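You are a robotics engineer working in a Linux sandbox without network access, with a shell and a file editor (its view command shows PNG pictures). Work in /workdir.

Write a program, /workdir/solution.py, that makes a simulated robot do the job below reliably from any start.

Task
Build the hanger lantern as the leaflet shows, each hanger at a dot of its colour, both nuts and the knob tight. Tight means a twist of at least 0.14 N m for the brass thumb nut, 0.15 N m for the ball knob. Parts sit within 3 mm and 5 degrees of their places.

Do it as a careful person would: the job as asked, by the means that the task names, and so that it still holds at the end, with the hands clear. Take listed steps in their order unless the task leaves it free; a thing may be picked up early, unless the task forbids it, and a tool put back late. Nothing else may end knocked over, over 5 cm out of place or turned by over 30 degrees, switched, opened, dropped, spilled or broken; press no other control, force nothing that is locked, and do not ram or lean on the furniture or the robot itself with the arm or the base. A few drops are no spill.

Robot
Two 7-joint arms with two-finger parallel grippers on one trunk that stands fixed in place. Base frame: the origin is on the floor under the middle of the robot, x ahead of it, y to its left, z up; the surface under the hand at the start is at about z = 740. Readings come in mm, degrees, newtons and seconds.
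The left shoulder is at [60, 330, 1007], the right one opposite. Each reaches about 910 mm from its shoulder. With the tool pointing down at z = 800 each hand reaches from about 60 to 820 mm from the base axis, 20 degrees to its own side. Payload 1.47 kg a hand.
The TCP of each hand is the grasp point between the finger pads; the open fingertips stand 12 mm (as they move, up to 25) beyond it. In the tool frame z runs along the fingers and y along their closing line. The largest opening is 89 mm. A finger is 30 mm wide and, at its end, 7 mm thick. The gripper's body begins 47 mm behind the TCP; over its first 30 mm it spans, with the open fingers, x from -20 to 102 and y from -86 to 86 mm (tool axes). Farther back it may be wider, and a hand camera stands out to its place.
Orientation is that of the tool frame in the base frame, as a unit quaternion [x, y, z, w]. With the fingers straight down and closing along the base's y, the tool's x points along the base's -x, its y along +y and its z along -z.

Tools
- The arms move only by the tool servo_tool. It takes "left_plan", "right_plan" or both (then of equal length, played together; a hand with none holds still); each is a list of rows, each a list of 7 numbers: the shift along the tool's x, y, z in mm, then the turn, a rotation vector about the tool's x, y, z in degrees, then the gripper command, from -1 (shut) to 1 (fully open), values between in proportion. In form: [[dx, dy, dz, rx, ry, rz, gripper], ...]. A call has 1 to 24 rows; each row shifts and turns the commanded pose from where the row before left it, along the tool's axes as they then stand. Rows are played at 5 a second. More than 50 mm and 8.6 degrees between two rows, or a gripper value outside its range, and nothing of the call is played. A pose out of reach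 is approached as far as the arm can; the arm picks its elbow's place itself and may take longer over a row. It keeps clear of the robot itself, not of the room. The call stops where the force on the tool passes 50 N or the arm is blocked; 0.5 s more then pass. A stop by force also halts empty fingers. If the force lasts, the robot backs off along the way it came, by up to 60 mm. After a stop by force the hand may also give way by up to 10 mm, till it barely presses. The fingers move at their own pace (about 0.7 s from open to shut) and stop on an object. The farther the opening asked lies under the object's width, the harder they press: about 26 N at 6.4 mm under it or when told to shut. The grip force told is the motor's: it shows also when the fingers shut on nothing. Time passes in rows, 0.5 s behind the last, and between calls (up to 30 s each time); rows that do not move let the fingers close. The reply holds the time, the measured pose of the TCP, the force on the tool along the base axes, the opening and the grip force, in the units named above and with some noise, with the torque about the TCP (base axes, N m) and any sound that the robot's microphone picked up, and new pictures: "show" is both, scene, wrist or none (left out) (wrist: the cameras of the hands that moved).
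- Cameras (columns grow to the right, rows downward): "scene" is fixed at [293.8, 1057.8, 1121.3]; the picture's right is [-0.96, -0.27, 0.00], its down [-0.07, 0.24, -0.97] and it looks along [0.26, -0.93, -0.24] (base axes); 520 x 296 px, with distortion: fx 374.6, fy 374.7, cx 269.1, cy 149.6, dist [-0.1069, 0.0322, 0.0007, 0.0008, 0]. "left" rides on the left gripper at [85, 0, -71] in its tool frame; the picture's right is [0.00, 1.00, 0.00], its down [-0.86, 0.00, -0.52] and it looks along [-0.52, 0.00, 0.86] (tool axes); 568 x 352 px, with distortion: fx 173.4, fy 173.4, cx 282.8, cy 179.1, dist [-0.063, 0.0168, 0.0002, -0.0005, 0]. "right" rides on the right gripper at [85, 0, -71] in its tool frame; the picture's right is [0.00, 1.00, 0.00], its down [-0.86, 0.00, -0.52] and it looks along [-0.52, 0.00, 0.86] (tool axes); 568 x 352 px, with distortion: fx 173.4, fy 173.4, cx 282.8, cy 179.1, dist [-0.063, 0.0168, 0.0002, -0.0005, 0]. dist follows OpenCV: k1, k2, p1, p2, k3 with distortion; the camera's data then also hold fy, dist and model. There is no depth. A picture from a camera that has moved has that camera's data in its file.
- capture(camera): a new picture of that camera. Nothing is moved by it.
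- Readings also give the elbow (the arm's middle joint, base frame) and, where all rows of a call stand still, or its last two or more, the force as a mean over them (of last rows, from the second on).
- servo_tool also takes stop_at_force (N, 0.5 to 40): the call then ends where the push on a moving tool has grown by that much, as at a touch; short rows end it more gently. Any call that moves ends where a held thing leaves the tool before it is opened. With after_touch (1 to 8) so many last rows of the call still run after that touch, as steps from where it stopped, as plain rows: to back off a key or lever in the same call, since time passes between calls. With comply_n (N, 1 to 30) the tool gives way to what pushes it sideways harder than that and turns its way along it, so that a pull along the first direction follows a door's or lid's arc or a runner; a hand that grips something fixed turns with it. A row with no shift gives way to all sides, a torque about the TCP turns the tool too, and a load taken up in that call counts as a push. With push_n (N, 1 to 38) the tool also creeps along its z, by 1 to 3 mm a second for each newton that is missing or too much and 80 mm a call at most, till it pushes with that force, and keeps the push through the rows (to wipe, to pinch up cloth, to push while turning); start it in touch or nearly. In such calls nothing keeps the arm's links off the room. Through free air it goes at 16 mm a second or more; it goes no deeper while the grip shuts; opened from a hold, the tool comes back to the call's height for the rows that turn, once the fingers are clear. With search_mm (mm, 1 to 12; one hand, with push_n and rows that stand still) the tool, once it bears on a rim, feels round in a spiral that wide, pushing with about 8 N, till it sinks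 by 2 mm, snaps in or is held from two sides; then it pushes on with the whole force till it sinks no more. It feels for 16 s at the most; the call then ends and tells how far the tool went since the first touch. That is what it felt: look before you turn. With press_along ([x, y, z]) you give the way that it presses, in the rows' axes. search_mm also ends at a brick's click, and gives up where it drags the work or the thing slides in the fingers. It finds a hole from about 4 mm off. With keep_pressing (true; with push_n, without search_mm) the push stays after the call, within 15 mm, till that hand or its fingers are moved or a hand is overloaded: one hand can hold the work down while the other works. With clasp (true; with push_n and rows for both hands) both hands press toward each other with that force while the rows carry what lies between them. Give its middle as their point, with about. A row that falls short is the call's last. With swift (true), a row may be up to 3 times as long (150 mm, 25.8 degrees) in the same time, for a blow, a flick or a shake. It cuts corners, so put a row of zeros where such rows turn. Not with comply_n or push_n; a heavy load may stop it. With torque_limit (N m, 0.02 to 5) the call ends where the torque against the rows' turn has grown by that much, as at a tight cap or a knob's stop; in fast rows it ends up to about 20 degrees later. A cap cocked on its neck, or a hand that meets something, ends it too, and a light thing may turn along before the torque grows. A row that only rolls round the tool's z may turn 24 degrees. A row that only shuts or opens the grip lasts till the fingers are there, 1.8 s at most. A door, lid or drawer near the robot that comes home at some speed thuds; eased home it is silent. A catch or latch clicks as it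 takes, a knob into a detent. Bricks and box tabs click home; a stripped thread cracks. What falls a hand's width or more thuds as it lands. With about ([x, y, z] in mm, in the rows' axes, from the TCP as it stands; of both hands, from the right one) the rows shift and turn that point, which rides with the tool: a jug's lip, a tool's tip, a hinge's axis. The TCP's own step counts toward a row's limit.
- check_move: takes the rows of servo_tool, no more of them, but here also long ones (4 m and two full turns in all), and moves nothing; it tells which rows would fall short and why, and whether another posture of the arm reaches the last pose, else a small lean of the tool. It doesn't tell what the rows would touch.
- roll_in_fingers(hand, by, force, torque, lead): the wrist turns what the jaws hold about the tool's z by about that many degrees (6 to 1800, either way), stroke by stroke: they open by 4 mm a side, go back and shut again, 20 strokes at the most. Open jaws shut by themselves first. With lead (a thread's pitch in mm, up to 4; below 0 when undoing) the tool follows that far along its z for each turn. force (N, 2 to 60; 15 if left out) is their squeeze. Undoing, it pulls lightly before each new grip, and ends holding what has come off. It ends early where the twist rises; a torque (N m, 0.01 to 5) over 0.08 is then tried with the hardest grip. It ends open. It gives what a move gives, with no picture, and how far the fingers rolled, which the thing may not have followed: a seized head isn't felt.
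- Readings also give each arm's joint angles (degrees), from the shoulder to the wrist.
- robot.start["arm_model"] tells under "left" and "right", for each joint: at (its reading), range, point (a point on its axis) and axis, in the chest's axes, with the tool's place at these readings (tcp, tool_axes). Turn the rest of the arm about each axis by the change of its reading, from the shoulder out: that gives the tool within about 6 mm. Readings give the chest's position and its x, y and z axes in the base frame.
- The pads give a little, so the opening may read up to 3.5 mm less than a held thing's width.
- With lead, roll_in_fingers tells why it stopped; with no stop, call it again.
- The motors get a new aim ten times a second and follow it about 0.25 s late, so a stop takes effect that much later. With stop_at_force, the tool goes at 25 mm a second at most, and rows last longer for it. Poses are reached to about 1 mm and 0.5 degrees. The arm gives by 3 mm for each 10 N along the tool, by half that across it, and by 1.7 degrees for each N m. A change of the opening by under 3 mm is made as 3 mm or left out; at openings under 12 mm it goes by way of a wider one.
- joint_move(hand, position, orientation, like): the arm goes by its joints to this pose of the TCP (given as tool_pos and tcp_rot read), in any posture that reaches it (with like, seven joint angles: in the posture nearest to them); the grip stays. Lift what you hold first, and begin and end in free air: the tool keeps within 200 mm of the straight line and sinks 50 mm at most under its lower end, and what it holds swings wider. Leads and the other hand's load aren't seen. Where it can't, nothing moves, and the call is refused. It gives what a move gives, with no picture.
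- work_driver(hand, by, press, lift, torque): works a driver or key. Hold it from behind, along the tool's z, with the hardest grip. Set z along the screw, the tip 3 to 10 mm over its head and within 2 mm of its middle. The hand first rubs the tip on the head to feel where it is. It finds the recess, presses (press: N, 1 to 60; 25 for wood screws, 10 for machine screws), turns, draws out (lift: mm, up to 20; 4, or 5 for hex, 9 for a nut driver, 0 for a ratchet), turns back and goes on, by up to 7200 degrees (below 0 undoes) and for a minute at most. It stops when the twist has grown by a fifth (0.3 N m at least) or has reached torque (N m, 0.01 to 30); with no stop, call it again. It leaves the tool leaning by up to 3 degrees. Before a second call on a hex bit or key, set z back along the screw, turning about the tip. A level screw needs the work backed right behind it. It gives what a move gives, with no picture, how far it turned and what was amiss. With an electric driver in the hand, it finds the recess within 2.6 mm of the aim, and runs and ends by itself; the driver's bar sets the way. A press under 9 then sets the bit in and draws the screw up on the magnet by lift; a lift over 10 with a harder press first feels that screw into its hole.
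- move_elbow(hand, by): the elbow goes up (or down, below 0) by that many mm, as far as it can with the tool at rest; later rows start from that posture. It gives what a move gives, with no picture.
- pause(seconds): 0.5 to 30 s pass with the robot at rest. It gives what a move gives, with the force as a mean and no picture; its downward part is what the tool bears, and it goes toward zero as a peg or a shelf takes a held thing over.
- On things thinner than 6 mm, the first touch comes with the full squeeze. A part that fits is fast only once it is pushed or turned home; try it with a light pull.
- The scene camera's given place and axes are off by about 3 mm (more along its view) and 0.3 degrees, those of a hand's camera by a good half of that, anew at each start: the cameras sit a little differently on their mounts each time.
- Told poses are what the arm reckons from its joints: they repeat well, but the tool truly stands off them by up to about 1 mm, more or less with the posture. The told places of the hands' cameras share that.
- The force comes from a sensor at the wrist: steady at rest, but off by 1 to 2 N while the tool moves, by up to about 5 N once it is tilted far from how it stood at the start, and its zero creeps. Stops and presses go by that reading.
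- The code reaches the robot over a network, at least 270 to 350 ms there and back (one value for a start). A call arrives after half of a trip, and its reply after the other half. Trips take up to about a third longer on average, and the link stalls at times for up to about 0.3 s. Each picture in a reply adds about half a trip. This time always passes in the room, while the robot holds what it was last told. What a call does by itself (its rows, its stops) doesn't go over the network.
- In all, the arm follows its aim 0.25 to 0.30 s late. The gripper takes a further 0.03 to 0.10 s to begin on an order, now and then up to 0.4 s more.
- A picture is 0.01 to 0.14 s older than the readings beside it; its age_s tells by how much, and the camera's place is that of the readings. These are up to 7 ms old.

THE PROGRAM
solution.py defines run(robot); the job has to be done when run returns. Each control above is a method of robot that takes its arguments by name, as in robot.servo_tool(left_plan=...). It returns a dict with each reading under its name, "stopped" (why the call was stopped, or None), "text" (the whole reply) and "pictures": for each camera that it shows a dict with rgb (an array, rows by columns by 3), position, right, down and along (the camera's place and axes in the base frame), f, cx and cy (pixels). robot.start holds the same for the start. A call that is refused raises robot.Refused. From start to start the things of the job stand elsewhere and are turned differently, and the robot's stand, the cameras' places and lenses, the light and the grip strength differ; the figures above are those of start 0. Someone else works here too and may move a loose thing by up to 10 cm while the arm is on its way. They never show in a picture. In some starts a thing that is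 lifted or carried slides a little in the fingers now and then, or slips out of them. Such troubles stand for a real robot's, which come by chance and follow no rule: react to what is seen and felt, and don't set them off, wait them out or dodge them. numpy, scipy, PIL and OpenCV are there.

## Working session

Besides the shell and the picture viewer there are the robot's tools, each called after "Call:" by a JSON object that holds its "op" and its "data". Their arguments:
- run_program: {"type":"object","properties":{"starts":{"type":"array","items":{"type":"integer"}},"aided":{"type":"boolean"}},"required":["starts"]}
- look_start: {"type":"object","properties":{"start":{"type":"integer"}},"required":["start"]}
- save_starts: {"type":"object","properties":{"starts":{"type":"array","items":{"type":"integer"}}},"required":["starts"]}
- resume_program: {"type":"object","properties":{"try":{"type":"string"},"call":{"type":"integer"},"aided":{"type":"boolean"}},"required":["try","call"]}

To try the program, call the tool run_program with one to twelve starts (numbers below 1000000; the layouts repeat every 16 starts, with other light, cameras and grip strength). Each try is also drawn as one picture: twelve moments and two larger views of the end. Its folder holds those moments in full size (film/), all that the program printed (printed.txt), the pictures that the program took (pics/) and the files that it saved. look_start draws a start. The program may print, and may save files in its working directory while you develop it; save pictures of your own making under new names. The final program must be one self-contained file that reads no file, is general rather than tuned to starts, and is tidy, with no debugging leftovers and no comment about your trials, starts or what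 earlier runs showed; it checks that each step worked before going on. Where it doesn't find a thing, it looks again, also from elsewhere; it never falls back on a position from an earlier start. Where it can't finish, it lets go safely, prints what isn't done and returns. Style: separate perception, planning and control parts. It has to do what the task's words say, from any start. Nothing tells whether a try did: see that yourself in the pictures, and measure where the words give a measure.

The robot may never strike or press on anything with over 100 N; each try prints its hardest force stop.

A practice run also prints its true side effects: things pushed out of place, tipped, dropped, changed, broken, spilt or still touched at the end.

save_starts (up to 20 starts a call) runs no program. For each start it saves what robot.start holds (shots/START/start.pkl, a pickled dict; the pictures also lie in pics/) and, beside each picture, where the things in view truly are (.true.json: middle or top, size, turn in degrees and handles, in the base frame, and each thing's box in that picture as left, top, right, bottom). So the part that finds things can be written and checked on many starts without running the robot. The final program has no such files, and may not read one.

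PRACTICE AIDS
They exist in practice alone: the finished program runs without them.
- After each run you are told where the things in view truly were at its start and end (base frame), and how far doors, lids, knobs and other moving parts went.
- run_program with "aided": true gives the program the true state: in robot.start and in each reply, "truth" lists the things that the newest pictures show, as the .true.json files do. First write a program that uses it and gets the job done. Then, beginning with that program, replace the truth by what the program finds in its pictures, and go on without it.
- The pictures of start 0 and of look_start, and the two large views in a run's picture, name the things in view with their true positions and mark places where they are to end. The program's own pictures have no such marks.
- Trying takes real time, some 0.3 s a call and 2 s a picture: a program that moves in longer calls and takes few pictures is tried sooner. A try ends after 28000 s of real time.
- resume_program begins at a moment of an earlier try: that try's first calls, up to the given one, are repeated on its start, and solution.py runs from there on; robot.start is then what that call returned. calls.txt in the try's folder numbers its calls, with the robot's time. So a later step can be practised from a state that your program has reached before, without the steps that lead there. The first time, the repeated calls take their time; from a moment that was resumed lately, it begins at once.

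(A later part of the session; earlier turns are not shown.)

```bash
cd /workdir && cat src/50_plan.py src/60_hand.py
```

```text
def steps_between(start, goal, shift, turn):
    angle = np.linalg.norm(rotvec(start.R.T @ goal.R))
    return int(max(1, np.ceil(np.linalg.norm(goal.p - start.p) / shift), np.ceil(angle / turn)))


def nearest_on(poses, tool):
    """The pose on the lines from pose to pose that is nearest to the tool."""
    line = [start.toward(goal, share) for start, goal in zip(poses, poses[1:]) for share in np.linspace(0, 1, 11)]
    return min(line, key=lambda pose: np.linalg.norm(pose.p - tool.p) + np.linalg.norm(pose.R - tool.R) * 30)


def backed(tool, distance):
    return tool - distance * tool.R[:, 2]


def stop_before(place, hold, stop):
    """The tool's pose with the held part so far behind, to the right of and over its place."""
    tool = place @ hold.inv
    right = unit(flat(tool.R[:, 1]))
    return tool + np.array([-np.cross(Z, right), right, Z]).T @ stop


def swept(tool, angle, about, axis=Z):
    """The tool's poses as it turns about an axis."""
    return [tool.turned(rot(axis, share * angle), about) for share in (1 / 3, 2 / 3, 1)]


def carries(hanger, hold, gate):
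    """Ways for a hanger just lifted from its rack: round the corner into the aisle beside it, and along to the gate."""
    place, middle = hanger.inv @ (gate @ hold).p, upright(37.5 * X)
    sense = np.sign(place[1])
    for side in (-1, 1):
        for straight, deep in ((25, 30), (35, 20), (45, 10)):
            start, end = upright(side * straight * X), upright(side * np.array([70, -sense * deep, 0]), -90 * sense)
            poses = [middle @ start.toward(end, share) @ middle.inv for share in (0, 1 / 3, 2 / 3, 1)]
            poses.append(poses[-1] + (place[1] - poses[-1].p[1] - 15 * sense) * Y)
            yield [hanger @ pose @ hold.inv for pose in (upright(0 * Z), *poses)]


@dataclass(frozen=True, eq=False)
class Plan:
    """A way of the tool from pose to pose, what it is for, and the joint angles and opening at its first pose."""

    way: list
    aim: object = None
    cost: float = 0.0
    q: np.ndarray = None
    opening: float = 0.0


class Planner:
    """Chooses ways and postures for one arm that keep clear of what is on the bench."""

    JOINT_ROOM, WORK_GAP, TRANSIT_GAP, EASY = 3.0, 1.2, 15.0, 14.0

    def __init__(self, arm, bench):
        self.arm, self.bench = arm, bench
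        inward = -10 * np.sign(arm.shoulder[1])
        rest = Pose(arm.shoulder + 330 * heading(inward) + 125 * Z, lean(inward, 10))
        self.home = Plan([rest], q=arm.postures(rest.p, rest.R)[0][0])
        self.stay(self.home)

    def stay(self, plan):
        """Tells the bench that the arm stays where the plan ends while the other one works."""
        girth = self.arm.GIRTH
        links = [drum(girth, z - girth, z + girth, at=(x, y)) for x, y, z in self.arm.links(self.end_of(plan))]
        self.bench.parked[self.arm] = links + [solid.at(plan.way[-1]) for solid in gripper(plan.opening)]

    def end_of(self, plan):
        return self.arm.inverse(plan.way[-1].p, plan.way[-1].R, plan.q)[0]

    def gaps(self, q, bodies, solids):
        """For each posture and solid, how near the arm or one of the bodies that ride on the tool comes."""
        places, axes = self.arm.forward(q)[:2]
        links = self.arm.links(q)
        middles = places[:, None] + np.array([body.pose.p for body in bodies]) @ axes.swapaxes(1, 2)
        sizes = np.array([np.linalg.norm(body.half) for body in bodies])
        skins = [body.skin(np.clip(body.half.max() / 4.2, 5, 12)) for body in bodies]
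        gaps = np.empty((len(q), len(solids)))
        for gap, solid in zip(gaps.T, solids):
            gap[:] = np.minimum(solid.distance(links).min(1) - self.arm.GIRTH, 2 * self.TRANSIT_GAP)
            for skin, near in zip(skins, (solid.distance(middles) - sizes < self.TRANSIT_GAP).T):
                if near.any():
                    points = places[near, None] + skin @ axes[near].swapaxes(1, 2)
                    gap[near] = np.minimum(gap[near], solid.distance(points).min(1))
        return gaps

    def follow(self, ways):
        """Joint angles along the ways, in each posture that reaches; whose way each is; and each sample's leg."""
        poses, legs = [[way[0] for way in ways]], [0]
        for leg in range(1, len(ways[0])):
            count = max(steps_between(way[leg - 1], way[leg], 14, 8) for way in ways)
            poses += [[way[leg - 1].toward(way[leg], (i + 1) / count) for way in ways] for i in range(count)]
            legs += [leg] * count
        places, axes = (np.array([[getattr(pose, part) for pose in row] for row in poses]) for part in "pR")
        q, reached = self.arm.postures(places[0], axes[0])
        track, whose = q[reached][None], np.nonzero(reached)[0]
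        for place, facing in zip(places[1:], axes[1:]):
            if len(whose):
                q, reached = self.arm.inverse(place[whose], facing[whose], track[-1], rounds=6)
                track, whose = np.concatenate([track, q[None]])[:, reached], whose[reached]
        return track, whose, np.array(legs)

    def rank(self, plans, near, opening, but=(), load=(), laden=0, margin=WORK_GAP):
        """Those of the plans that the arm can follow clear of things, the easiest first.

        The load has to be clear as well, up to the pose that is numbered by laden.
        """
        track, whose, legs = self.follow([plan.way for plan in plans])
        room = self.arm.room(track).min(0, initial=25)
        strain = 0.3 * (25 - room) + 0.015 * np.abs(track[0] - near).sum(-1) + 0.03 * np.abs(track[..., 4]).max(0)
        best = list({whose[i]: i for i in np.argsort(-strain) if room[i] > self.JOINT_ROOM}.values())
        if not best:
            return []
        solids = self.bench.obstacles(self.arm, but)
        gaps = np.hstack([self.gaps(part[:, best].reshape(-1, 7), bodies, solids).reshape(len(part), len(best), -1).min(0)
                          for part, bodies in ((track, gripper(opening)), (track[legs <= laden], load)) if bodies])
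        costs = strain[best] + (np.maximum(9 - gaps, 0) ** 2).sum(-1) / 10
        return sorted([replace(plans[whose[i]], cost=plans[whose[i]].cost + cost, q=track[0, i], opening=opening)
                       for i, cost, gap in zip(best, costs, gaps.min(-1)) if gap >= margin], key=lambda plan: plan.cost)

    def route(self, start, goal, opening, load):
        """The postures to pass through by joint moves from the start to the goal, or None."""
        bodies, solids = gripper(opening) + load, self.bench.obstacles(self.arm)
        nodes = np.array([start, goal, self.home.q, *self.withdrawn(start), *self.withdrawn(goal)])
        ends, end_gaps = self.arm.forward(nodes[:2])[0], self.gaps(nodes[:2], bodies, solids).min(-1)
        effort = (np.abs(nodes[:, None] - nodes)[..., :6].max(-1) + 25) * (1 - np.eye(len(nodes)))

        def free(a, b):
            q = np.linspace(a, b, int(np.abs(b - a).max() / 1.2) + 2)
            places = self.arm.forward(q)[0]
            away = np.linalg.norm(places[:, None] - ends, axis=-1)
            needed = np.minimum(self.TRANSIT_GAP, (end_gaps - 1.5 + 0.2 * np.maximum(away - 30, 0)).min(-1))
            return all((self.gaps(q[part], bodies, solids).min(-1) >= needed[part]).all()
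                       for part in (np.s_[::7], np.s_[:]))

        queue, done = [(0.0, 0.0, [0])], set()
        while queue:
            _, spent, path = heapq.heappop(queue)
            if path[-1] not in done and (len(path) == 1 or free(*nodes[path[-2:]])):
                if path[-1] == 1:
                    return [q for a, b in zip(nodes[path], nodes[path[1:]]) for q in self.split(a, b)]
                done.add(path[-1])
                for node, total in enumerate(spent + effort[path[-1]]):
                    heapq.heappush(queue, (total + effort[node, 1], total, path + [node]))
        return None

    def split(self, start, goal):
        """A joint move in pieces, none of which bows out or sags much."""
        places = self.arm.forward(np.linspace(start, goal, 15))[0]
        bow = np.linalg.norm(places - np.linspace(places[0], places[-1], 15), axis=-1).max()
        if bow < 140 and places[:, 2].min() > places[[0, -1], 2].min() - 30:
            return [goal]
        return self.split(start, (start + goal) / 2) + self.split((start + goal) / 2, goal)

    def withdrawn(self, q):
        """Postures like this one that are higher, nearer to the shoulder or farther from the lantern."""
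        tool = self.arm.pose(q)
        inward, outward = unit(flat(self.arm.shoulder - tool.p)), unit(flat(tool.p - self.bench.lantern.p))
        places = np.array([tool.p + up * Z + back * inward + out * outward for up, back, out in (
            (40, 0, 0), (110, 0, 0), (10, 70, 0), (60, 70, 0), (130, 70, 0), (60, 170, 0), (200, 30, 0), (220, 160, 0),
            (320, 90, 0), (10, 0, 60), (120, 0, 80), (260, 40, 90))])
        found, reached = self.arm.inverse(places, tool.R[None], np.tile(q, (len(places), 1)))
        return found[reached & (self.arm.room(found) > self.JOINT_ROOM)]

    def looks(self, point, rays, distance, near, opening, but=()):
        """Poses from which the camera sees the point along one of the rays, above the picture's middle."""
        plans = []
        for ray in rays:
            eye = point - distance * ray
            if not hidden(eye, point[None], self.bench.things(but), 3)[0]:
                plans += [Plan([Pose(eye, pointing(ray) @ rot(Z, roll) @ rot(X, -12)) @ MOUNT.inv], ray)
                          for roll in range(0, 360, 20)]
        return self.rank(plans, near, opening, margin=self.TRANSIT_GAP) if plans else []

    def picking(self, piece, seat):
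        """Ways to take the piece in a grip with which it can also be set in its seat.

        Their aim is the piece's pose and the tool's pose in that frame.
        """
        kind, found = piece.kind, []
        for order, tilt in enumerate(kind.leans):
            for ahead in kind.aheads:
                plans = [Plan([backed(frame @ grip, kind.clear), frame @ grip, frame @ grip + LIFT * Z], (frame, grip))
                         for frame, grip in piece.grips(tilt, ahead)]
                for pick in self.rank(plans, self.home.q, kind.width + OPEN_BY, but=[piece])[:4]:
                    frame, grip = pick.aim
                    for place in self.placing(piece, frame + LIFT * Z, grip.inv, seat, pick.q)[:1]:
                        found.append(replace(pick, cost=pick.cost + place.cost + 2 * order))
            if any(plan.cost < self.EASY + 4 * order for plan in found):
                break
        return sorted(found, key=lambda plan: plan.cost)

    def placing(self, piece, lifted, hold, seat, near, margin=WORK_GAP):
        """Ways to bring the held piece to its seat and leave it there.

        Their aim is the seat, turned as it is to be met, the turn that starts a threaded piece, and the poses
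        that lead a hanger from its rack to the lantern.
        """
        kind, plans = piece.kind, []
        for turn in kind.turns:
            turned = seat @ upright(0 * Z, turn)
            place = self.bench.place_of(kind, turned)
            way_in = [stop_before(place, hold, stop) for stop in kind.stops]
            landed = stop_before(place, hold, (0, 0, kind.rest))
            lead_ins = list(carries(lifted, hold, way_in[0])) if kind in HANGER_KINDS else [[]]
            for twist in (96, 40) if kind.torque else (0,):
                twisting = swept(landed, -twist, place.p)
                way = [*way_in, landed, *twisting, backed(twisting[-1], kind.clear)]
                plans += [Plan(lead_in + way, (turned, twist, lead_in), 4.0 * (twist == 40)) for lead_in in lead_ins]
        load = [solid.at(hold) for solid in kind.shape.solids]
        opening = kind.width + kind.release - 2 * kind.shy
        return self.rank(plans, near, opening, but=[piece], load=load, laden=len(lead_ins[0]) + 1, margin=margin)

    def screwing(self, piece, tilt, angle, near):
        """Ways for clockwise strokes on a nut or knob. Their aim is the grip, as it is once that is home, and the angle."""
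        kind, plans = piece.kind, []
        for side in ALL_ROUND:
            grip = kind.grip(side, tilt)
            tool = grip + piece.pose.p
            plans.append(Plan([backed(tool, kind.clear - 10), tool, *swept(tool, -angle, piece.pose.p)], (grip, angle)))
        return self.rank(plans, near, kind.width + kind.release, but=[piece])

    def turning(self, angle, tilt, near):
        """Ways to turn the lantern with open fingers that push on both nuts. The tool tilts away from the shoulder."""
        lantern, sense, plans = self.bench.lantern, np.sign(angle), []
        slope = rot(unit(np.cross(lantern.p - self.arm.shoulder, Z)), tilt)
        tip = lantern @ ((DISC_SEAT + DISC_TOP + 3 + 0.85 * tilt) * Z)
        for side in (0, 180):
            axes = slope @ lean(lantern.yaw + side - sense * (SPANNER_TRAIL + SPANNER_SLACK), 0)
            tool = Pose(tip - fingertip(SPANNER_GAP) * axes[:, 2], axes)
            turning = swept(tool, angle + sense * SPANNER_SLACK, tip, slope @ Z)
            eased = swept(turning[-1], -sense * 6, tip, slope @ Z)[-1]
            plans.append(Plan([backed(tool, 36), tool, *turning, eased, backed(eased, 36)]))
        return self.rank(plans, near, SPANNER_GAP, but=[BASE, *self.bench.fitted(NUTS)])

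    def pressing(self, near):
        """Ways to bring the shut fingers just over the base's rim, between two sockets, to hold it down."""
        plans = []
        for side in range(0, 360, 45):
            for tilt in (45, 60, 75):
                axes = lean(side + 180, tilt)
                tip = 77 * heading(side) + (BASE_TOP + 7) * Z + PAD * axes[:, 0]
                tool = self.bench.lantern @ Pose(tip - fingertip(0) * axes[:, 2], axes)
                plans.append(Plan([backed(tool, 60), tool]))
        return self.rank(plans, near, 0.0)


# ======================================================================================================
# Control
# ======================================================================================================

class Hand:
    """Moves one arm and its fingers. Its aim is the commanded pose, its pose the measured one.

    Its hold is the held part's pose in the tool frame as last seen; the known hold is what each new look starts from.
    """

    ROWS, ROW_TURN, ROW_ROLL = 24, 8.4, 24.0
    STOP_WORDS = ("row's line", "the torque grew")

    def __init__(self, robot, side, bench):
        self.robot, self.side = robot, side
        self.planner = Planner(Kinematics(robot.start, side), bench)
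        self.lens, self.piece = Lens(), None
        self.hold = self.known_hold = None
        self._read(robot.start)
        self.aim, self.opening = self.pose, self.gap

    def _read(self, reply):
        place, facing, self.q, self.force, self.torque = (
            np.array(reply[f"{self.side}_{name}"], float)
            for name in ("tool_pos", "tcp_rot", "joint angles", "force", "torque"))
        self.pose, self.gap = Pose(place, Rotation.from_quat(facing).as_matrix()), reply[f"{self.side}_finger_gap"]

    def _check_grip(self):
        if self.piece and self.gap < self.piece.kind.width - 4:
            piece, self.piece = self.piece, None
            piece.pose = self.pose @ self.hold
            raise Slipped(f"the {piece.kind.name} slipped out of the fingers")

    @property
    def posture(self):
        return self.planner.arm.inverse(self.pose.p, self.pose.R, self.q)[0]

    @property
    def load(self):
        return [solid.at(self.hold) for solid in self.piece.kind.shape.solids] if self.piece else []

    def look(self):
        view = View(self.robot.capture(camera=self.side)["pictures"][self.side], self.lens, MOUNT, self.gap)
        if np.linalg.norm(view.tool.p - self.aim.p) > 1.6:
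            self.aim = view.tool
        return view

    def play(self, steps, **manner):
        """Passes through pairs of a pose and an opening. Tells whether a stop that the manner asks for ended it."""
        for first in range(0, len(steps), self.ROWS):
            aims, rows = [self.aim], []
            for pose, self.opening in steps[first:first + self.ROWS]:
                step = aims[-1].inv @ pose
                shift, turn = step.p.round(1), rotvec(step.R).round(1)
                aims.append(aims[-1] @ Pose(shift, rot(turn, 1)))
                rows.append([*shift.tolist(), *turn.tolist(), float(2 * self.opening / FULLY_OPEN - 1)])
            try:
                reply = self.robot.servo_tool(**{f"{self.side}_plan": rows}, **manner)
            except self.robot.Refused as refusal:
                raise Trouble(f"a move of the {self.side} arm was refused ({refusal})") from refusal
            self._read(reply)
            touched, stalled = (bool(reply["stopped"]) and words in reply["text"] for words in self.STOP_WORDS)
            astray = reply["stopped"] or "out of reach" in reply["text"]
            self.aim = nearest_on(aims, self.pose) if touched else self.pose if astray else aims[-1]
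            self._check_grip()
            if touched or stalled:
                return True
            if astray:
                raise Trouble(f"the {self.side} arm did not get through ({reply['stopped'] or 'out of reach'})")
        return False

    def go(self, *poses, pace=30.0, **manner):
        """Moves in straight lines, at so many mm a row."""
        steps = []
        for start, goal in zip((self.aim, *poses), poses):
            count = steps_between(start, goal, pace, self.ROW_TURN)
            steps += [(start.toward(goal, (i + 1) / count), self.opening) for i in range(count)]
        return self.play(steps, **manner)

    def creep(self, *poses):
        """Moves slowly, and backs off if it touches anything."""
        start = self.aim
        if self.go(*poses, pace=5, stop_at_force=5):
            self.go(start, pace=10)
            raise Trouble(f"the {self.side} hand touched something on its way")

    def feel(self, pose):
        """Moves toward the pose till it touches lightly."""
        return self.go(pose, pace=2, stop_at_force=3)

    def fingers(self, opening):
        if opening != self.opening:
            self.play([(self.aim, opening)])

    def bear_down(self, force):
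        """Finds what is just under the fingertips, and keeps pressing on it till the hand is moved."""
        if not self.feel(self.aim - 14 * Z):
            raise Trouble(f"the {self.side} hand finds nothing to hold down")
        self.play([(self.aim, self.opening)] * 8, push_n=force, keep_pressing=True, press_along=(-self.aim.R[2]).tolist())
        self.aim = self.pose

    def route(self, plan):
        """The postures on the way to a plan's first pose, or None if there is no free way."""
        if np.linalg.norm(plan.way[0].p - self.pose.p) < 8 and np.abs(plan.q - self.posture).max() < 25:
            return []
        return self.planner.route(self.posture, plan.q, self.gap if self.piece else plan.opening, self.load)

    def travel(self, plan):
        """Goes to a plan's first pose by joint moves, clear of what is on the bench."""
        route = self.route(plan)
        if route is None:
            raise Trouble(f"there is no free way for the {self.side} arm")
        if not self.piece:
            self.fingers(plan.opening)
        for q in route:
            self._swing(q)
        if not route:
            self.go(plan.way[0])

    def _swing(self, q, halvings=2):
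        goal = self.planner.arm.pose(q)
        try:
            reply = self.robot.joint_move(hand=self.side, position=goal.p.tolist(), like=q.tolist(),
                                          orientation=Rotation.from_matrix(goal.R).as_quat().tolist())
        except self.robot.Refused as refusal:
            if not halvings:
                raise Trouble(f"the {self.side} arm cannot get there ({refusal})") from refusal
            self._swing((self.q + q) / 2, halvings - 1)
            return self._swing(q, halvings - 1)
        self._read(reply)
        self.aim = self.pose if reply["stopped"] else goal
        self._check_grip()
        if reply["stopped"]:
            raise Trouble(f"the {self.side} arm did not get through ({reply['stopped']})")

    def screw(self, angle, about, **manner):
        """Turns what the fingers hold clockwise about an upright axis, following the thread."""
        return self.play([(pose, 0.0) for pose in self._arc(angle, about, PITCH)], **manner)

    def stroke(self, start, about, opening, angle, **manner):
        """Takes a new grip at the start and screws on by the angle. Tells whether a torque limit ended it."""
        turned = (start.yaw - self.aim.yaw + 60) % 360 - 60
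        self.play([(pose, opening) for pose in (self.aim, *self._arc(-turned, about, 0.0), start)] + [(start, 0.0)])
        stalled = self.screw(angle, about, **manner)
        if stalled:
            self.fingers(opening)
            self.aim = self.pose
        return stalled

    def _arc(self, angle, about, lead):
        rolling = self.aim.R[2, 2] < -0.9999
        parts = np.linspace(0, angle, 1 + int(np.ceil(abs(angle) / (self.ROW_ROLL if rolling else self.ROW_TURN))))[1:]
        if rolling:
            return [self.aim @ upright(lead * part / 360 * Z, part) for part in parts]
        return [self.aim.turned(rot(Z, -part), about) - lead * part / 360 * Z for part in parts]


def feasible(offers):
    """From pairs of a hand and its plans, each hand with each of its best plans that it has a free way to."""
    return ((hand, plan) for hand, plans in offers for plan in plans[:4] if hand.route(plan) is not None)


def first_plan(offers):
    for hand, plan in feasible(offers):
        return hand, plan
    raise Trouble("no arm reaches there clear of other things")
```

```bash
cd /workdir && cat src/70_job.py; cat exp/trace.py; cat rp.py
```

```text
# ======================================================================================================
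# The job
# ======================================================================================================

def rays_down(slope):
    """Lines of sight from all round that fall at this slope."""
    return [np.cos(np.radians(slope)) * heading(azimuth) - np.sin(np.radians(slope)) * Z for azimuth in range(0, 360, 45)]


class Scout:
    """Takes the cameras to where they can see, and keeps the bench up to date."""

    # Where to look down from, in the site's frame. The first ones of each list are always used.
    BASE_EYES = ((0, 40, 440), (-110, 130, 420), (90, 130, 400), (-60, -60, 420))
    PART_EYES = ((-170, 190, 311), (-170, 350, 311), (10, 350, 311), (10, 190, 311))
    RACK_EYES = ((-190, -300, 421), (-50, -260, 421))
    SWEEP = [(x, y, 215) for x, ys in ((-170, (150, 300, 450)), (-20, (450, 300, 170)), (130, (170, 320))) for y in ys]

    def __init__(self, bench):
        self.bench = bench

    def look_down(self, hand, eye):
        """A view of what lies under this point of the site, from straight above or nearly so."""
        ground = self.bench.site @ flat(eye)
        for rays in ([-Z], rays_down(78), rays_down(64)):
            for _, plan in feasible([(hand, hand.planner.looks(ground, rays, eye[2], hand.posture, hand.opening))]):
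                hand.travel(plan)
                return [hand.look()]
        return []

    def look_round(self, hand, point, distance, slope=55, but=()):
        """Two views of a point, about a quarter turn apart."""
        views, rays = [], rays_down(slope) + rays_down(slope + 18)
        while len(views) < 2:
            offers = ((hand, hand.planner.looks(point, some, farther * distance, hand.posture, hand.opening, but))
                      for farther in (1, 1.35) for some in (rays[:len(rays) // 2], rays))
            _, plan = next(feasible(offers), (None, None))
            if not plan:
                break
            hand.travel(plan)
            views.append(hand.look())
            rays = [ray for ray in rays if abs(unit(flat(ray)) @ unit(flat(plan.aim))) < 0.5]
        return views

    def find_base(self, hand):
        bench, views = self.bench, []
        for eye in self.BASE_EYES:
            views += self.look_down(hand, eye)
            for _, base in search(views, BASE_LOOK, bench.site.p, (220, 220)) if views else ():
                bench.site = bench.lantern = upright(base.p, wrap(base.yaw, 180))
                bench.unseen = [PARTS_AREA, RACKS_AREA]
                return views
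        raise Trouble("the lantern's base is not to be seen")

    def calibrate(self, hand, views):
        """Sets the hand's camera right from views with open fingers and two more of the base. Gives them all."""
        hand.fingers(25.0)
        views = views + self.look_round(hand, self.bench.lantern @ (100 * Z), 290, 62, but=[BASE])
        hand.lens, base = calibrate(views, self.bench.lantern)
        views = [view.through(hand.lens) for view in views]
        if support(views[-2:], BASE, base) < LIKELY:
            raise Trouble(f"the {hand.side} camera does not show the base clearly")
        self.bench.lantern = upright(base.p, base.yaw)
        return views

    def survey_parts(self, hand):
        bench = self.bench
        views = self.calibrate(hand, self.find_base(hand))
        bench.site = bench.lantern
        bench.dots = dict(zip(SOCKETS, dot_paints(views, bench.lantern)))
        hand.fingers(0.0)
        views = sum((self.look_down(hand, eye) for eye in self.PART_EYES), [])
        for kind in LOOSE_KINDS:
            self.note(views, kind, bench.site @ [-10, 250, 0], (250, 320))
        bench.unseen.remove(PARTS_AREA)

    def survey_racks(self, hand):
        bench = self.bench
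        views = self.calibrate(hand, sum((self.look_down(hand, eye) for eye in self.RACK_EYES), []))
        for kind in HANGER_KINDS:
            self.note(views[:-2], kind, bench.site @ [-60, -310, 0], (170, 140))
        bench.racks = [RACK.at(hanger.pose) for hanger in bench.loose(*HANGER_KINDS)]
        if len(bench.racks) == len(SOCKETS):
            bench.unseen.remove(RACKS_AREA)

    def note(self, views, kind, middle, span):
        """Adds to the bench such parts of the kind as it lacks and the views show in this area."""
        bench = self.bench
        lacking = kind.count - len(bench.loose(kind) + bench.fitted(kind))
        middle = flat(middle) + bench.site.p[2] * Z
        others = [solid for solid in bench.things() if solid not in bench.racks]
        found = [Piece(kind, pose) for _, pose in search(views, kind.look, middle, span, lacking, others)] if lacking else []
        bench.pieces += found
        return found

    def inspect(self, hand, piece, moves=2):
        """The piece as close views show it, where it was or nearby, or None."""
        bench, kind = self.bench, piece.kind
        hand.fingers(min(kind.width + OPEN_BY, 45.0))
        views = self.look_round(hand, piece.heart, 170 if kind.small else 230, but=[piece])
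        bench.pieces.remove(piece)
        for span in (30, 140) if views else ():
            for seen in self.note(views, kind, piece.pose.p, span)[:1]:
                moved = np.linalg.norm(seen.heart - piece.heart) > 25
                return self.inspect(hand, seen, moves - 1) if moved and moves else seen
        return None

    def locate(self, hand, kind):
        """The nearest loose part of the kind. If none is where it was seen, the bench is swept for one."""
        bench, eyes = self.bench, list(self.SWEEP)
        while bench.loose(kind) or eyes:
            if not bench.loose(kind):
                eye = eyes.pop(0)
                self.note(self.look_down(hand, eye), kind, bench.site @ eye, 130)
                continue
            piece = min(bench.loose(kind), key=lambda piece: np.linalg.norm(piece.pose.p - bench.lantern.p))
            piece = piece if kind in HANGER_KINDS else self.inspect(hand, piece)
            if piece:
                return piece
        raise Trouble(f"no {kind.name} is to be seen")

    def sight_hold(self, hand):
        """Measures how the part sits in the fingers."""
        view = hand.look()
        if hand.piece:
            hand.hold, slid = track_hold(view, hand.piece.kind, hand.known_hold, self.bench.things())
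            hand.known_hold = hand.hold if slid else hand.known_hold
        return view

    def sight(self, hand, turns=(0,)):
        """Measures the lantern, and the part in the fingers, from where the hand is."""
        bench, view = self.bench, self.sight_hold(hand)
        bench.set_lantern(*track_lantern([view], bench, [solid.at(view.tool) for solid in hand.load], turns))
        return view

    def measure(self, views, piece, least=0.8 * LIKELY):
        """A piece's pose near where it should be, or None if the views don't show it there."""
        if not views:
            return None
        look, others = piece.kind.look, self.bench.things([piece])
        doubt = (1.2, 1.2, 0.5, 0.01, 0.01, 0.01) if piece.kind.small else (1.5, 1.5, 1.0, *np.minimum(look.doubt[3:], 1.5))
        pose = fit(views, look.shape, piece.pose, doubt, others)
        return pose if likeness(views, look, pose, others) > least else None


class Job:
    """Builds the lantern part by part, in the leaflet's order."""

    TRIES = 4
    WORKPLACE = np.array([580.0, 40.0, 749.0])
    STATION = -112.5                       # the side of the site from which hangers are set in
    HOPS = ((0, 0), (0, 0), (1.5, 0), (-1.5, 0), (0, 1.4), (0, -1.4), (3, 0), (-3, 0),
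            (1.8, 1.8), (-1.8, -1.8), (1.8, -1.8), (-1.8, 1.8))
    SEATED = 3.3
    HOLD_DOWN, FREE_TURNS, MOST_TURNS = 15.0, 5.4, 8
    SNUG, SPARE_TORQUE = 0.11, 0.005

    def __init__(self, robot):
        self.bench = Bench(upright(self.WORKPLACE))
        self.scout = Scout(self.bench)
        self.left, self.right = self.hands = [Hand(robot, side, self.bench) for side in ("left", "right")]

    def survey(self):
        self.scout.survey_parts(self.left)
        self.scout.survey_racks(self.use(self.right))

    def advance(self):
        """Does the next thing that is to do. Tells whether there was one."""
        for kind in LEAFLET_ORDER:
            slack = [piece for piece in self.bench.fitted(kind) if kind.torque and not piece.tight]
            if slack:
                self.tighten(slack[0])
                return True
            if len(self.bench.fitted(kind)) < kind.count:
                self.add(kind)
                return True
        return False

    def build(self):
        """Goes on to the end. A step that fails is begun anew from what is then to be seen, a few times."""
        failures = 0
        while True:
            try:
                if not self.advance():
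                    return self.finish()
                failures = 0
            except Trouble as trouble:
                failures += 1
                if failures == self.TRIES:
                    raise
                print(f"Trying again, as {trouble}.")

    def use(self, hand):
        """Clears the way for a hand by sending the other one home."""
        for other in self.hands:
            if other is not hand:
                self.park(other)
        return hand

    def park(self, hand):
        home = hand.planner.home
        if np.linalg.norm(hand.pose.p - home.way[0].p) > 5:
            hand.travel(home)
        hand.planner.stay(home)

    def add(self, kind):
        if kind is LIDS:
            self.turn_lantern(self.bench.site.yaw, 8.0)
        seat = self.present_dot(kind) if kind in HANGER_KINDS else self.bench.free_seats(kind)[0]
        hands = [self.right] if kind in HANGER_KINDS else self.hands
        piece = self.scout.locate(self.use(hands[0]), kind)
        hand, plan = first_plan((hand, hand.planner.picking(piece, seat)) for hand in hands)
        trail = []
        try:
            self.take(self.use(hand), piece, plan)
            self.bring(hand, seat, trail)
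        except Slipped:
            over_seat = np.linalg.norm(flat(piece.pose.p - self.bench.place_of(kind, seat).p)) < 8
            self.withdraw(hand, piece)
            if not over_seat:
                piece.pose = kind.look.lies[0] + flat(piece.pose.p) + self.bench.site.p[2] * Z
                raise
            piece.seat = seat
        except Trouble:
            if hand.piece:
                self.put_back(hand, plan, trail)
            raise
        self.confirm(hand, piece, kind.rest)

    def take(self, hand, piece, plan):
        kind, (frame, grip) = piece.kind, plan.aim
        hand.travel(plan)
        seen = self.scout.measure([hand.look()], piece)
        if not seen:
            raise Trouble(f"the {kind.name} is no longer where it was")
        frame, piece.pose = seen @ piece.pose.inv @ frame, seen
        hover, grasp = backed(frame @ grip, kind.clear), frame @ grip
        hand.go(hover)
        hand.creep(grasp)
        hand.fingers(0.0)
        if abs(hand.gap - kind.width) > 2.5:
            hand.fingers(kind.width + OPEN_BY)
            hand.go(hover, pace=10)
            raise Trouble(f"the fingers did not close on the {kind.name} as they should")
        self.bench.pieces.remove(piece)
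        hand.piece = piece
        hand.hold = hand.known_hold = grip.inv + (hand.pose.inv @ grasp.p) * [1, 0, 1]
        hand.go(grasp + LIFT * Z, pace=10)
        self.scout.sight_hold(hand)

    def bring(self, hand, seat, trail):
        """Carries the held part to its seat, lowers it in and leaves it there. Notes its way in on the trail."""
        bench, piece, kind = self.bench, hand.piece, hand.piece.kind
        _, plan = first_plan((hand, hand.planner.placing(piece, hand.aim @ hand.hold, hand.hold, seat, hand.posture, margin))
                             for margin in (Planner.WORK_GAP, -3.0))
        seat, twist, lead_in = plan.aim
        hand.travel(plan)
        hand.go(*plan.way[1:len(lead_in) + 1])
        trail += plan.way[:len(lead_in) + 1]
        self.scout.sight(hand)
        for stop in kind.stops[1:]:
            hand.creep(stop_before(bench.place_of(kind, seat), hand.hold, stop))
            trail.append(hand.aim)
            self.scout.sight(hand)
        self.lower(hand, seat)
        if twist:
            hand.go(hand.aim - 0.7 * Z)
            hand.screw(twist, (hand.aim @ hand.hold).p)
        piece.seat, piece.pose = seat, bench.place_of(kind, seat) + kind.rest * Z
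        self.let_go(hand)

    def lower(self, hand, seat):
        """Lowers the held part into its seat. Where it lands beside its guide, it is lifted and tried a little aside.

        A threaded part is first set on the thread's tip on purpose: that is the level under which it has to sink.
        """
        kind = hand.piece.kind
        gauge = [(0, 4.8)] if kind.torque else []
        for hop in (*gauge, *self.HOPS[bool(gauge):]):
            place = self.bench.place_of(kind, seat)
            over, under = (stop_before(place, hand.hold, (*hop, up)) for up in (kind.entry + 4, kind.rest - 6))
            hand.go(over, pace=3)
            height = self.sink(hand, place, under)
            if hop not in gauge and height < (kind.entry - 1.3 if kind.torque else self.SEATED):
                return
            if abs(height - kind.entry) < 5:
                hand.hold = hand.known_hold = hand.hold + (kind.entry - height) * hand.pose.R[2]
            hand.go(over, pace=5)
            self.scout.sight(hand)
        raise Trouble(f"the {kind.name} does not go into its seat")

    def sink(self, hand, place, under):
        """Goes down as far as the held part will, shaking it where it catches.

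        Gives its height over its place, which is not a number if it has met nothing.
        """
        kind = hand.piece.kind
        for shake in (0.8, 1.3, 1.8, None):
            if not hand.feel(under):
                return np.nan
            height = ((hand.pose @ hand.hold).p - place.p)[2]
            if not shake or kind.torque or not self.SEATED <= height < kind.entry - 2.5:
                return height
            pressed = hand.aim - 0.8 * Z
            hand.go(*[(pressed + shake * heading(60 * i)).turned(rot(Z, shake * np.sin(2.1 * i)), place.p)
                      for i in range(12)], pressed)

    def put_back(self, hand, picking, trail):
        """Goes back along the trail, and sets the held part down where it was taken."""
        place = hand.piece.pose
        hand.go(*trail[::-1], pace=8)
        hand.travel(replace(picking, way=picking.way[-1:], q=hand.planner.end_of(picking)))
        for hop in self.HOPS[1:]:
            hand.go(stop_before(place, hand.hold, (*hop, LIFT - 8)), pace=10)
            if self.sink(hand, place, stop_before(place, hand.hold, (*hop, -14))) < 10:
                break
        self.let_go(hand)

    def let_go(self, hand):
        piece, hand.piece = hand.piece, None
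        self.withdraw(hand, piece)

    def withdraw(self, hand, piece):
        """Opens the fingers a little and takes them away from the piece that they held."""
        kind = piece.kind
        self.bench.pieces.append(piece)
        aside = hand.aim + kind.shy * hand.aim.R[:, 1]
        hand.play([(aside, kind.width + kind.release)] * 3)
        hand.go(backed(aside, kind.clear), pace=10)

    def confirm(self, hand, piece, height=0.0):
        """Checks by picture that a part that was just left is at this height over its seat."""
        kind, bench = piece.kind, self.bench
        for looks in (lambda: [self.scout.sight(hand)],
                      lambda: self.scout.look_round(hand, piece.heart, 200, but=[BASE, *bench.pieces])):
            views = looks()
            piece.pose = bench.place_of(kind, piece.seat) + height * Z
            seen = self.scout.measure(views, piece, FAINT)
            if seen and np.linalg.norm(seen.p - piece.pose.p) < 3.2 and (piece.pose.inv @ seen).tilt < 4:
                return
        if not piece.tight:
            piece.seat, piece.pose = None, seen or piece.pose
        piece.tight = False
        raise Trouble(f"the {kind.name} is not in its place")

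    def tighten(self, piece):
        """Screws a nut or the knob home with one hand, while the other keeps the base from turning along."""
        hand, plan, helper, pressing = self.team_for(piece)
        helper.travel(pressing)
        try:
            helper.creep(pressing.way[1])
            self.screw_home(hand, piece, plan, helper)
        finally:
            self.park(hand)
            helper.go(helper.aim + 7 * Z, pressing.way[0], pace=10)
            self.park(helper)

    def team_for(self, piece):
        """A hand with a plan for the strokes, and the other with one to hold the base down out of its way."""
        for hand in self.hands:
            self.park(hand)
        for tilt, angle, (hand, helper) in product((0, 4, 8, 12, 18), (240, 168, 120, 96, 72), (self.hands, self.hands[::-1])):
            if hand.planner.screwing(piece, tilt, angle, hand.posture):
                for _, pressing in feasible([(helper, helper.planner.pressing(helper.posture))]):
                    helper.planner.stay(pressing)
                    for _, plan in feasible([(hand, hand.planner.screwing(piece, tilt, angle, hand.posture))]):
                        return hand, plan, helper, pressing
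                    self.park(helper)
        raise Trouble(f"the arms cannot get at the {piece.kind.name} to tighten it")

    def screw_home(self, hand, piece, plan, helper):
        """Runs it down, then has the base held and goes on till the wrist has twice felt the torque asked for.

        A stop by torque springs back a little, so two strokes follow in which the pads slip.
        """
        kind, (grip, angle), stalls = piece.kind, plan.aim, []
        hand.travel(plan)
        self.scout.sight(hand)
        hand.creep(grip + piece.pose.p)
        stroke, short = partial(hand.stroke, hand.aim, piece.pose.p, plan.opening), min(angle, 120)
        try:
            for _ in range(int(self.FREE_TURNS * 360 / angle)):
                if stroke(angle, torque_limit=self.SNUG):
                    break
            helper.bear_down(self.HOLD_DOWN)
            while sum(stalls[-3:]) < 2:
                stalls.append(stroke(short, torque_limit=kind.torque + self.SPARE_TORQUE))
                if len(stalls) * short > self.MOST_TURNS * 360 or hand.gap < kind.width - 3:
                    raise Trouble(f"the {kind.name} does not get tight")
            stroke(short)
            stroke(short)
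        finally:
            hand.fingers(plan.opening)
            hand.go(backed(hand.aim, kind.clear), pace=10)
        piece.tight = True
        self.confirm(hand, piece)

    def present_dot(self, kind):
        """Turns a free dot of the hanger's colour to the station, and gives its seat.

        The yellow ones are brought round one way and the teal ones the other, which ends about where it began.
        """
        bench, sense = self.bench, 1 if kind is YELLOWS else -1
        yaws = {seat: bench.site.yaw + self.STATION - seat.yaw for seat in bench.free_seats(kind)}
        seat = min(yaws, key=lambda seat: (sense * (yaws[seat] - bench.lantern.yaw) + 30) % 360)
        self.turn_lantern(yaws[seat], 5.0)
        return seat

    def turn_lantern(self, yaw, tolerance):
        """Turns the lantern in its jig, with open fingers that push on the two nuts."""
        bench = self.bench
        for _ in range(self.TRIES):
            angle = np.clip(wrap(yaw - bench.lantern.yaw), -100, 100)
            if abs(angle) < tolerance:
                return
            hand, plan = first_plan((hand, hand.planner.turning(angle, tilt, hand.posture))
                                    for tilt in (0, 1.5, 3, 4.5) for hand in self.hands[::-1])
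            self.use(hand).travel(plan)
            planned = bench.lantern
            self.scout.sight(hand)
            above, down, *turning, eased, clear = (pose + bench.lantern.p - planned.p for pose in plan.way)
            hand.go(above)
            hand.creep(down)
            hand.go(*turning, eased)
            hand.go(clear, pace=10)
            bench.set_lantern(upright(bench.lantern.p, bench.lantern.yaw + angle), bench.play)
            self.scout.sight(hand, turns=(0, -4, 4, -8, 8))
        raise Trouble("the lantern does not turn as it should")

    def finish(self):
        for hand in self.hands:
            self.park(hand)

    def undone(self):
        lacking = [f"{kind.count - len(self.bench.fitted(kind))} x {kind.name} not fitted" for kind in LEAFLET_ORDER
                   if len(self.bench.fitted(kind)) < kind.count]
        return lacking + [f"{piece.kind.name} not tight" for piece in self.bench.fitted(NUTS, KNOBS) if not piece.tight]


def run(robot):
    job = Job(robot)
    try:
        job.survey()
        job.build()
        print("The lantern is built.")
    except Trouble as trouble:
        print(f"Stopped, as {trouble}. Not done: {', '.join(job.undone()) or 'the last check'}.")


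# ---------------------------------------------------------------- dev wrapper
import sys, pickle, time, traceback, os
np.set_printoptions(precision=1, suppress=True, linewidth=220)
G = globals()
def names():
    d = {id(v): k for k, v in G.items() if isinstance(v, (type, Kind, Look, Shape, Solid)) and not k.startswith('_')}
    d.update({id(s): ('SOCKETS', i) for i, s in enumerate(SOCKETS)})
    return d
class Proxy:
    def __init__(s, robot): s.r, s.n, s.t, s.start, s.Refused, s.truth, s.last = robot, 0, 0, robot.start, robot.Refused, [], None
    def __getattr__(s, k):
        def f(**kw):
            try: r = getattr(s.r, k)(**kw)
            except s.Refused as e:
                print('  REFUSED', k, str(e)[:300]); raise
            s.n += 1; s.t = r.get('t', s.t); s.truth = r.get('truth', s.truth)
            if k != 'capture':
                s.last = r
                ex = [l for l in r['text'].split('\n') if not l.startswith(('t:', 'left_', 'right_', 'chest', 'left joints', 'right joints')) and "row's line" not in l and not l.startswith('truth')]
                if ex: print('  TEXT', s.n, *[e[:220] for e in ex])
            return r
        return f
class Pk(pickle.Pickler):
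    def persistent_id(s, o): return 'ROBOT' if isinstance(o, Proxy) else s.nm.get(id(o))
class Un(pickle.Unpickler):
    def persistent_load(s, k): return RB if k == 'ROBOT' else G[k[0]][k[1]] if isinstance(k, tuple) else G[k]
def save(job, name):
    with open(name, 'wb') as f:
        p = Pk(f); p.nm = names(); p.dump((RB.n, job))
def ps(p): return f'{p.p} y{p.yaw:.1f} t{p.tilt:.1f}' if p else None
def at(): return f'#{RB.n} {RB.t:.0f}s'
def tell(*nm, near=None):
    for t in RB.truth:
        if any(n in t['name'] for n in nm) and (near is None or np.linalg.norm(np.array(t['centre'][:2]) - near[:2]) < 60):
            print('       truth', t['name'], t['centre'], t['yaw'], t['tilt'], t['foot_top_z'])
def hook(owner, name, after=None, before=None):
    f = G[name] if owner is None else getattr(owner, name)
    def g(*a, **k):
        b = before(*a, **k) if before else None
        t = time.process_time(); r = f(*a, **k)
        if after: after(r, b, time.process_time() - t, *a, **k)
        return r
    if owner is None: G[name] = g
    else: setattr(owner, name, g)
def hs(h): return f'{h.side[0]} p{h.pose.p} e{h.pose.p - h.aim.p} F{h.force} Tz{h.torque[2]:.2f} gap{h.gap}'
hook(Hand, '_swing', lambda r, b, t, h, q, *a: print('  ', at(), 'jm', hs(h), 'q', h.q.round().astype(int).tolist()))
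hook(Hand, 'play', lambda r, b, t, h, st, **k: print('  ', at(), f'{"TOUCH" if r else "play"}{len(st)}', hs(h)))
hook(Hand, 'look', lambda r, b, t, h: print('  ', at(), 'look', h.side, 'off', r.tool.p - b.p), lambda h: h.aim)
def d_hold(r, b, t, view, kind, hold, others):
    r, slid = r
    if slid: print('     SLID')
    print('     hold', r.p, 'd', (r.p - hold.p).round(1), 'rot', rotvec(r.R @ hold.R.T), f'sup {support([view], kind.shape, view.tool @ r, others):.2f} world', ps(view.tool @ r))
    tell(kind.name, near=(view.tool @ r).p)
hook(None, 'track_hold', d_hold)
def d_lant(r, b, t, views, bench, held=(), turns=(0,)):
    print('     lantern', ps(r[0]), 'top', r[0] @ (240 * Z), 'play', r[1].p[:2], f'{r[1].yaw:.1f} sup {support(views, BASE, r[0], bench.things([BASE]) + list(held)):.2f}',
          *[f'{support(views, p.kind.shape, r[0] @ r[1] @ p.seat, bench.things([p]) + list(held)):.2f}' for p in bench.fitted(DISCS, LIDS)])
    if len(turns) > 1: tell('base')
hook(None, 'track_lantern', d_lant)
hook(None, 'dot_paints', lambda r, *a: print('  DOTS', r[:2]))
hook(None, 'calibrate', lambda r, b, t, *a: print('  CAL', r[0].seat.p, rotvec(r[0].seat.R).round(2).tolist(), ps(r[1])))
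hook(None, 'search', lambda r, b, t, views, look, middle, span, count=1, others=(): print('  SEARCH', look.paint, len(views), middle, span, f'{t:.1f}s', *[f'\n      {s:.2f} {ps(p)}' for s, p in r]))
def d_meas(r, b, t, s, views, piece, *a):
    if not views: return print("     measure: no views")
    print('     measure', piece.kind.name, ps(r), 'd', r and r.p - piece.pose.p, f'like {likeness(views, piece.kind.look, r or piece.pose, s.bench.things([piece])):.2f}'); tell(piece.kind.name, near=piece.pose.p)
hook(Scout, 'measure', d_meas)
def desc(t): return f'az{azimuth_of(np.cross(Z, t.R[:, 1])):.0f} l{np.degrees(np.arctan2(t.R[2, 0], -t.R[2, 2])):.0f}'
hook(None, 'first_plan', lambda r, b, t, o: print('  PLAN', r[0].side, desc(r[1].way[1]), f'c{r[1].cost:.0f}', r[1].q.round().astype(int).tolist(), f'{t:.1f}s'))
hook(Job, 'sink', lambda r, b, t, *a: print(f'     HEIGHT {r:.1f}'))
hook(Hand, 'stroke', lambda r, b, t, h, st, *a, **k: print(f'     stroke {r} {wrap(st.yaw - h.pose.yaw):.0f} Tz{h.torque[2]:.2f} grip', RB.last[h.side + '_finger_force']))
hook(Job, 'team_for', lambda r, b, t, *a: print('  TEAM', r[0].side, desc(r[1].way[1]), r[1].aim[1], f'c{r[1].cost:.0f} hold', desc(r[3].way[1]), f'c{r[3].cost:.0f} {t:.1f}s'))
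for nm in ('add', 'tighten', 'turn_lantern', 'take', 'bring', 'lower', 'confirm', 'put_back'):
    hook(Job, nm, before=lambda j, *a, nm=nm: print('==' if nm in ('add', 'tighten') else ' -', at(), nm, *[x.name if isinstance(x, Kind) else x.kind.name if isinstance(x, Piece) else round(x) for x in a if isinstance(x, (Kind, Piece, float))]))
real_run, real_advance, real_survey, real_init = run, Job.advance, Job.survey, Job.__init__
def advance(job):
    save(job, f'ck_{RB.n}.pkl')
    if STOP and STOP(job): raise KeyboardInterrupt
    return real_advance(job)
Job.advance = advance
def run(robot):
    global RB
    RB = Proxy(robot); out = sys.stdout; sys.stdout = open('log.txt', 'w', buffering=1); t0 = time.time()
    if RESUME.endswith('pkl'):
        print('START KEYS', list(robot.start)[:4], robot.start.get('t'))
        n, old = Un(open(RESUME, 'rb')).load(); RB.n = n
        def init(job, robot):
            job.__dict__.update(old.__dict__)
            for h in job.hands:
                if f'{h.side}_tool_pos' in robot.start: h._read(robot.start)
                if not isinstance(h.planner.home, Plan): h.planner = Planner(h.planner.arm, job.bench)
        Job.__init__, Job.survey = init, lambda job: None
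    try: real_run(RB)
    except KeyboardInterrupt: print('dev stop')
    except Exception: print(traceback.format_exc())
    print('END', at(), f'real {time.time() - t0:.0f}')
    sys.stdout = out
    print(*[l[:200] for l in open('log.txt').read().split('\n') if l[:1] not in ' =' or l.startswith('  File')][-8:], sep='\n')
"replay helpers: ck(run,n) -> job; looks(run) -> {call: pic}"
from dev import *
import pickle,re
G=globals()
class Un(pickle.Unpickler):
    def find_class(s,m,n): return G[n] if n in G and m not in('numpy','builtins') and not m.startswith('numpy') else super().find_class(m,n)
    def persistent_load(s,k): return None if k=='ROBOT' else G[k[0]][k[1]] if isinstance(k,tuple) else G[k]
def ck(run,n): return Un(open(f'/workdir/runs/{run}/ck_{n}.pkl','rb')).load()[1]
def looks(run):
    c=[int(m) for m in re.findall(r'#(\d+) \d+s look ',open(f'/workdir/runs/{run}/log.txt').read())]
    f=sorted(glob.glob(f'/workdir/runs/{run}/pics/*.png'),key=lambda x:int(x.split('/')[-1].split('_')[0]))
    f=[x for x in f if not x.split('/')[-1].startswith('000')]
    return dict(zip(c,f[len(f)-len(c):]))
def ps(p): return f'{p.p} y{p.yaw:.1f} t{p.tilt:.1f}' if p else None
```

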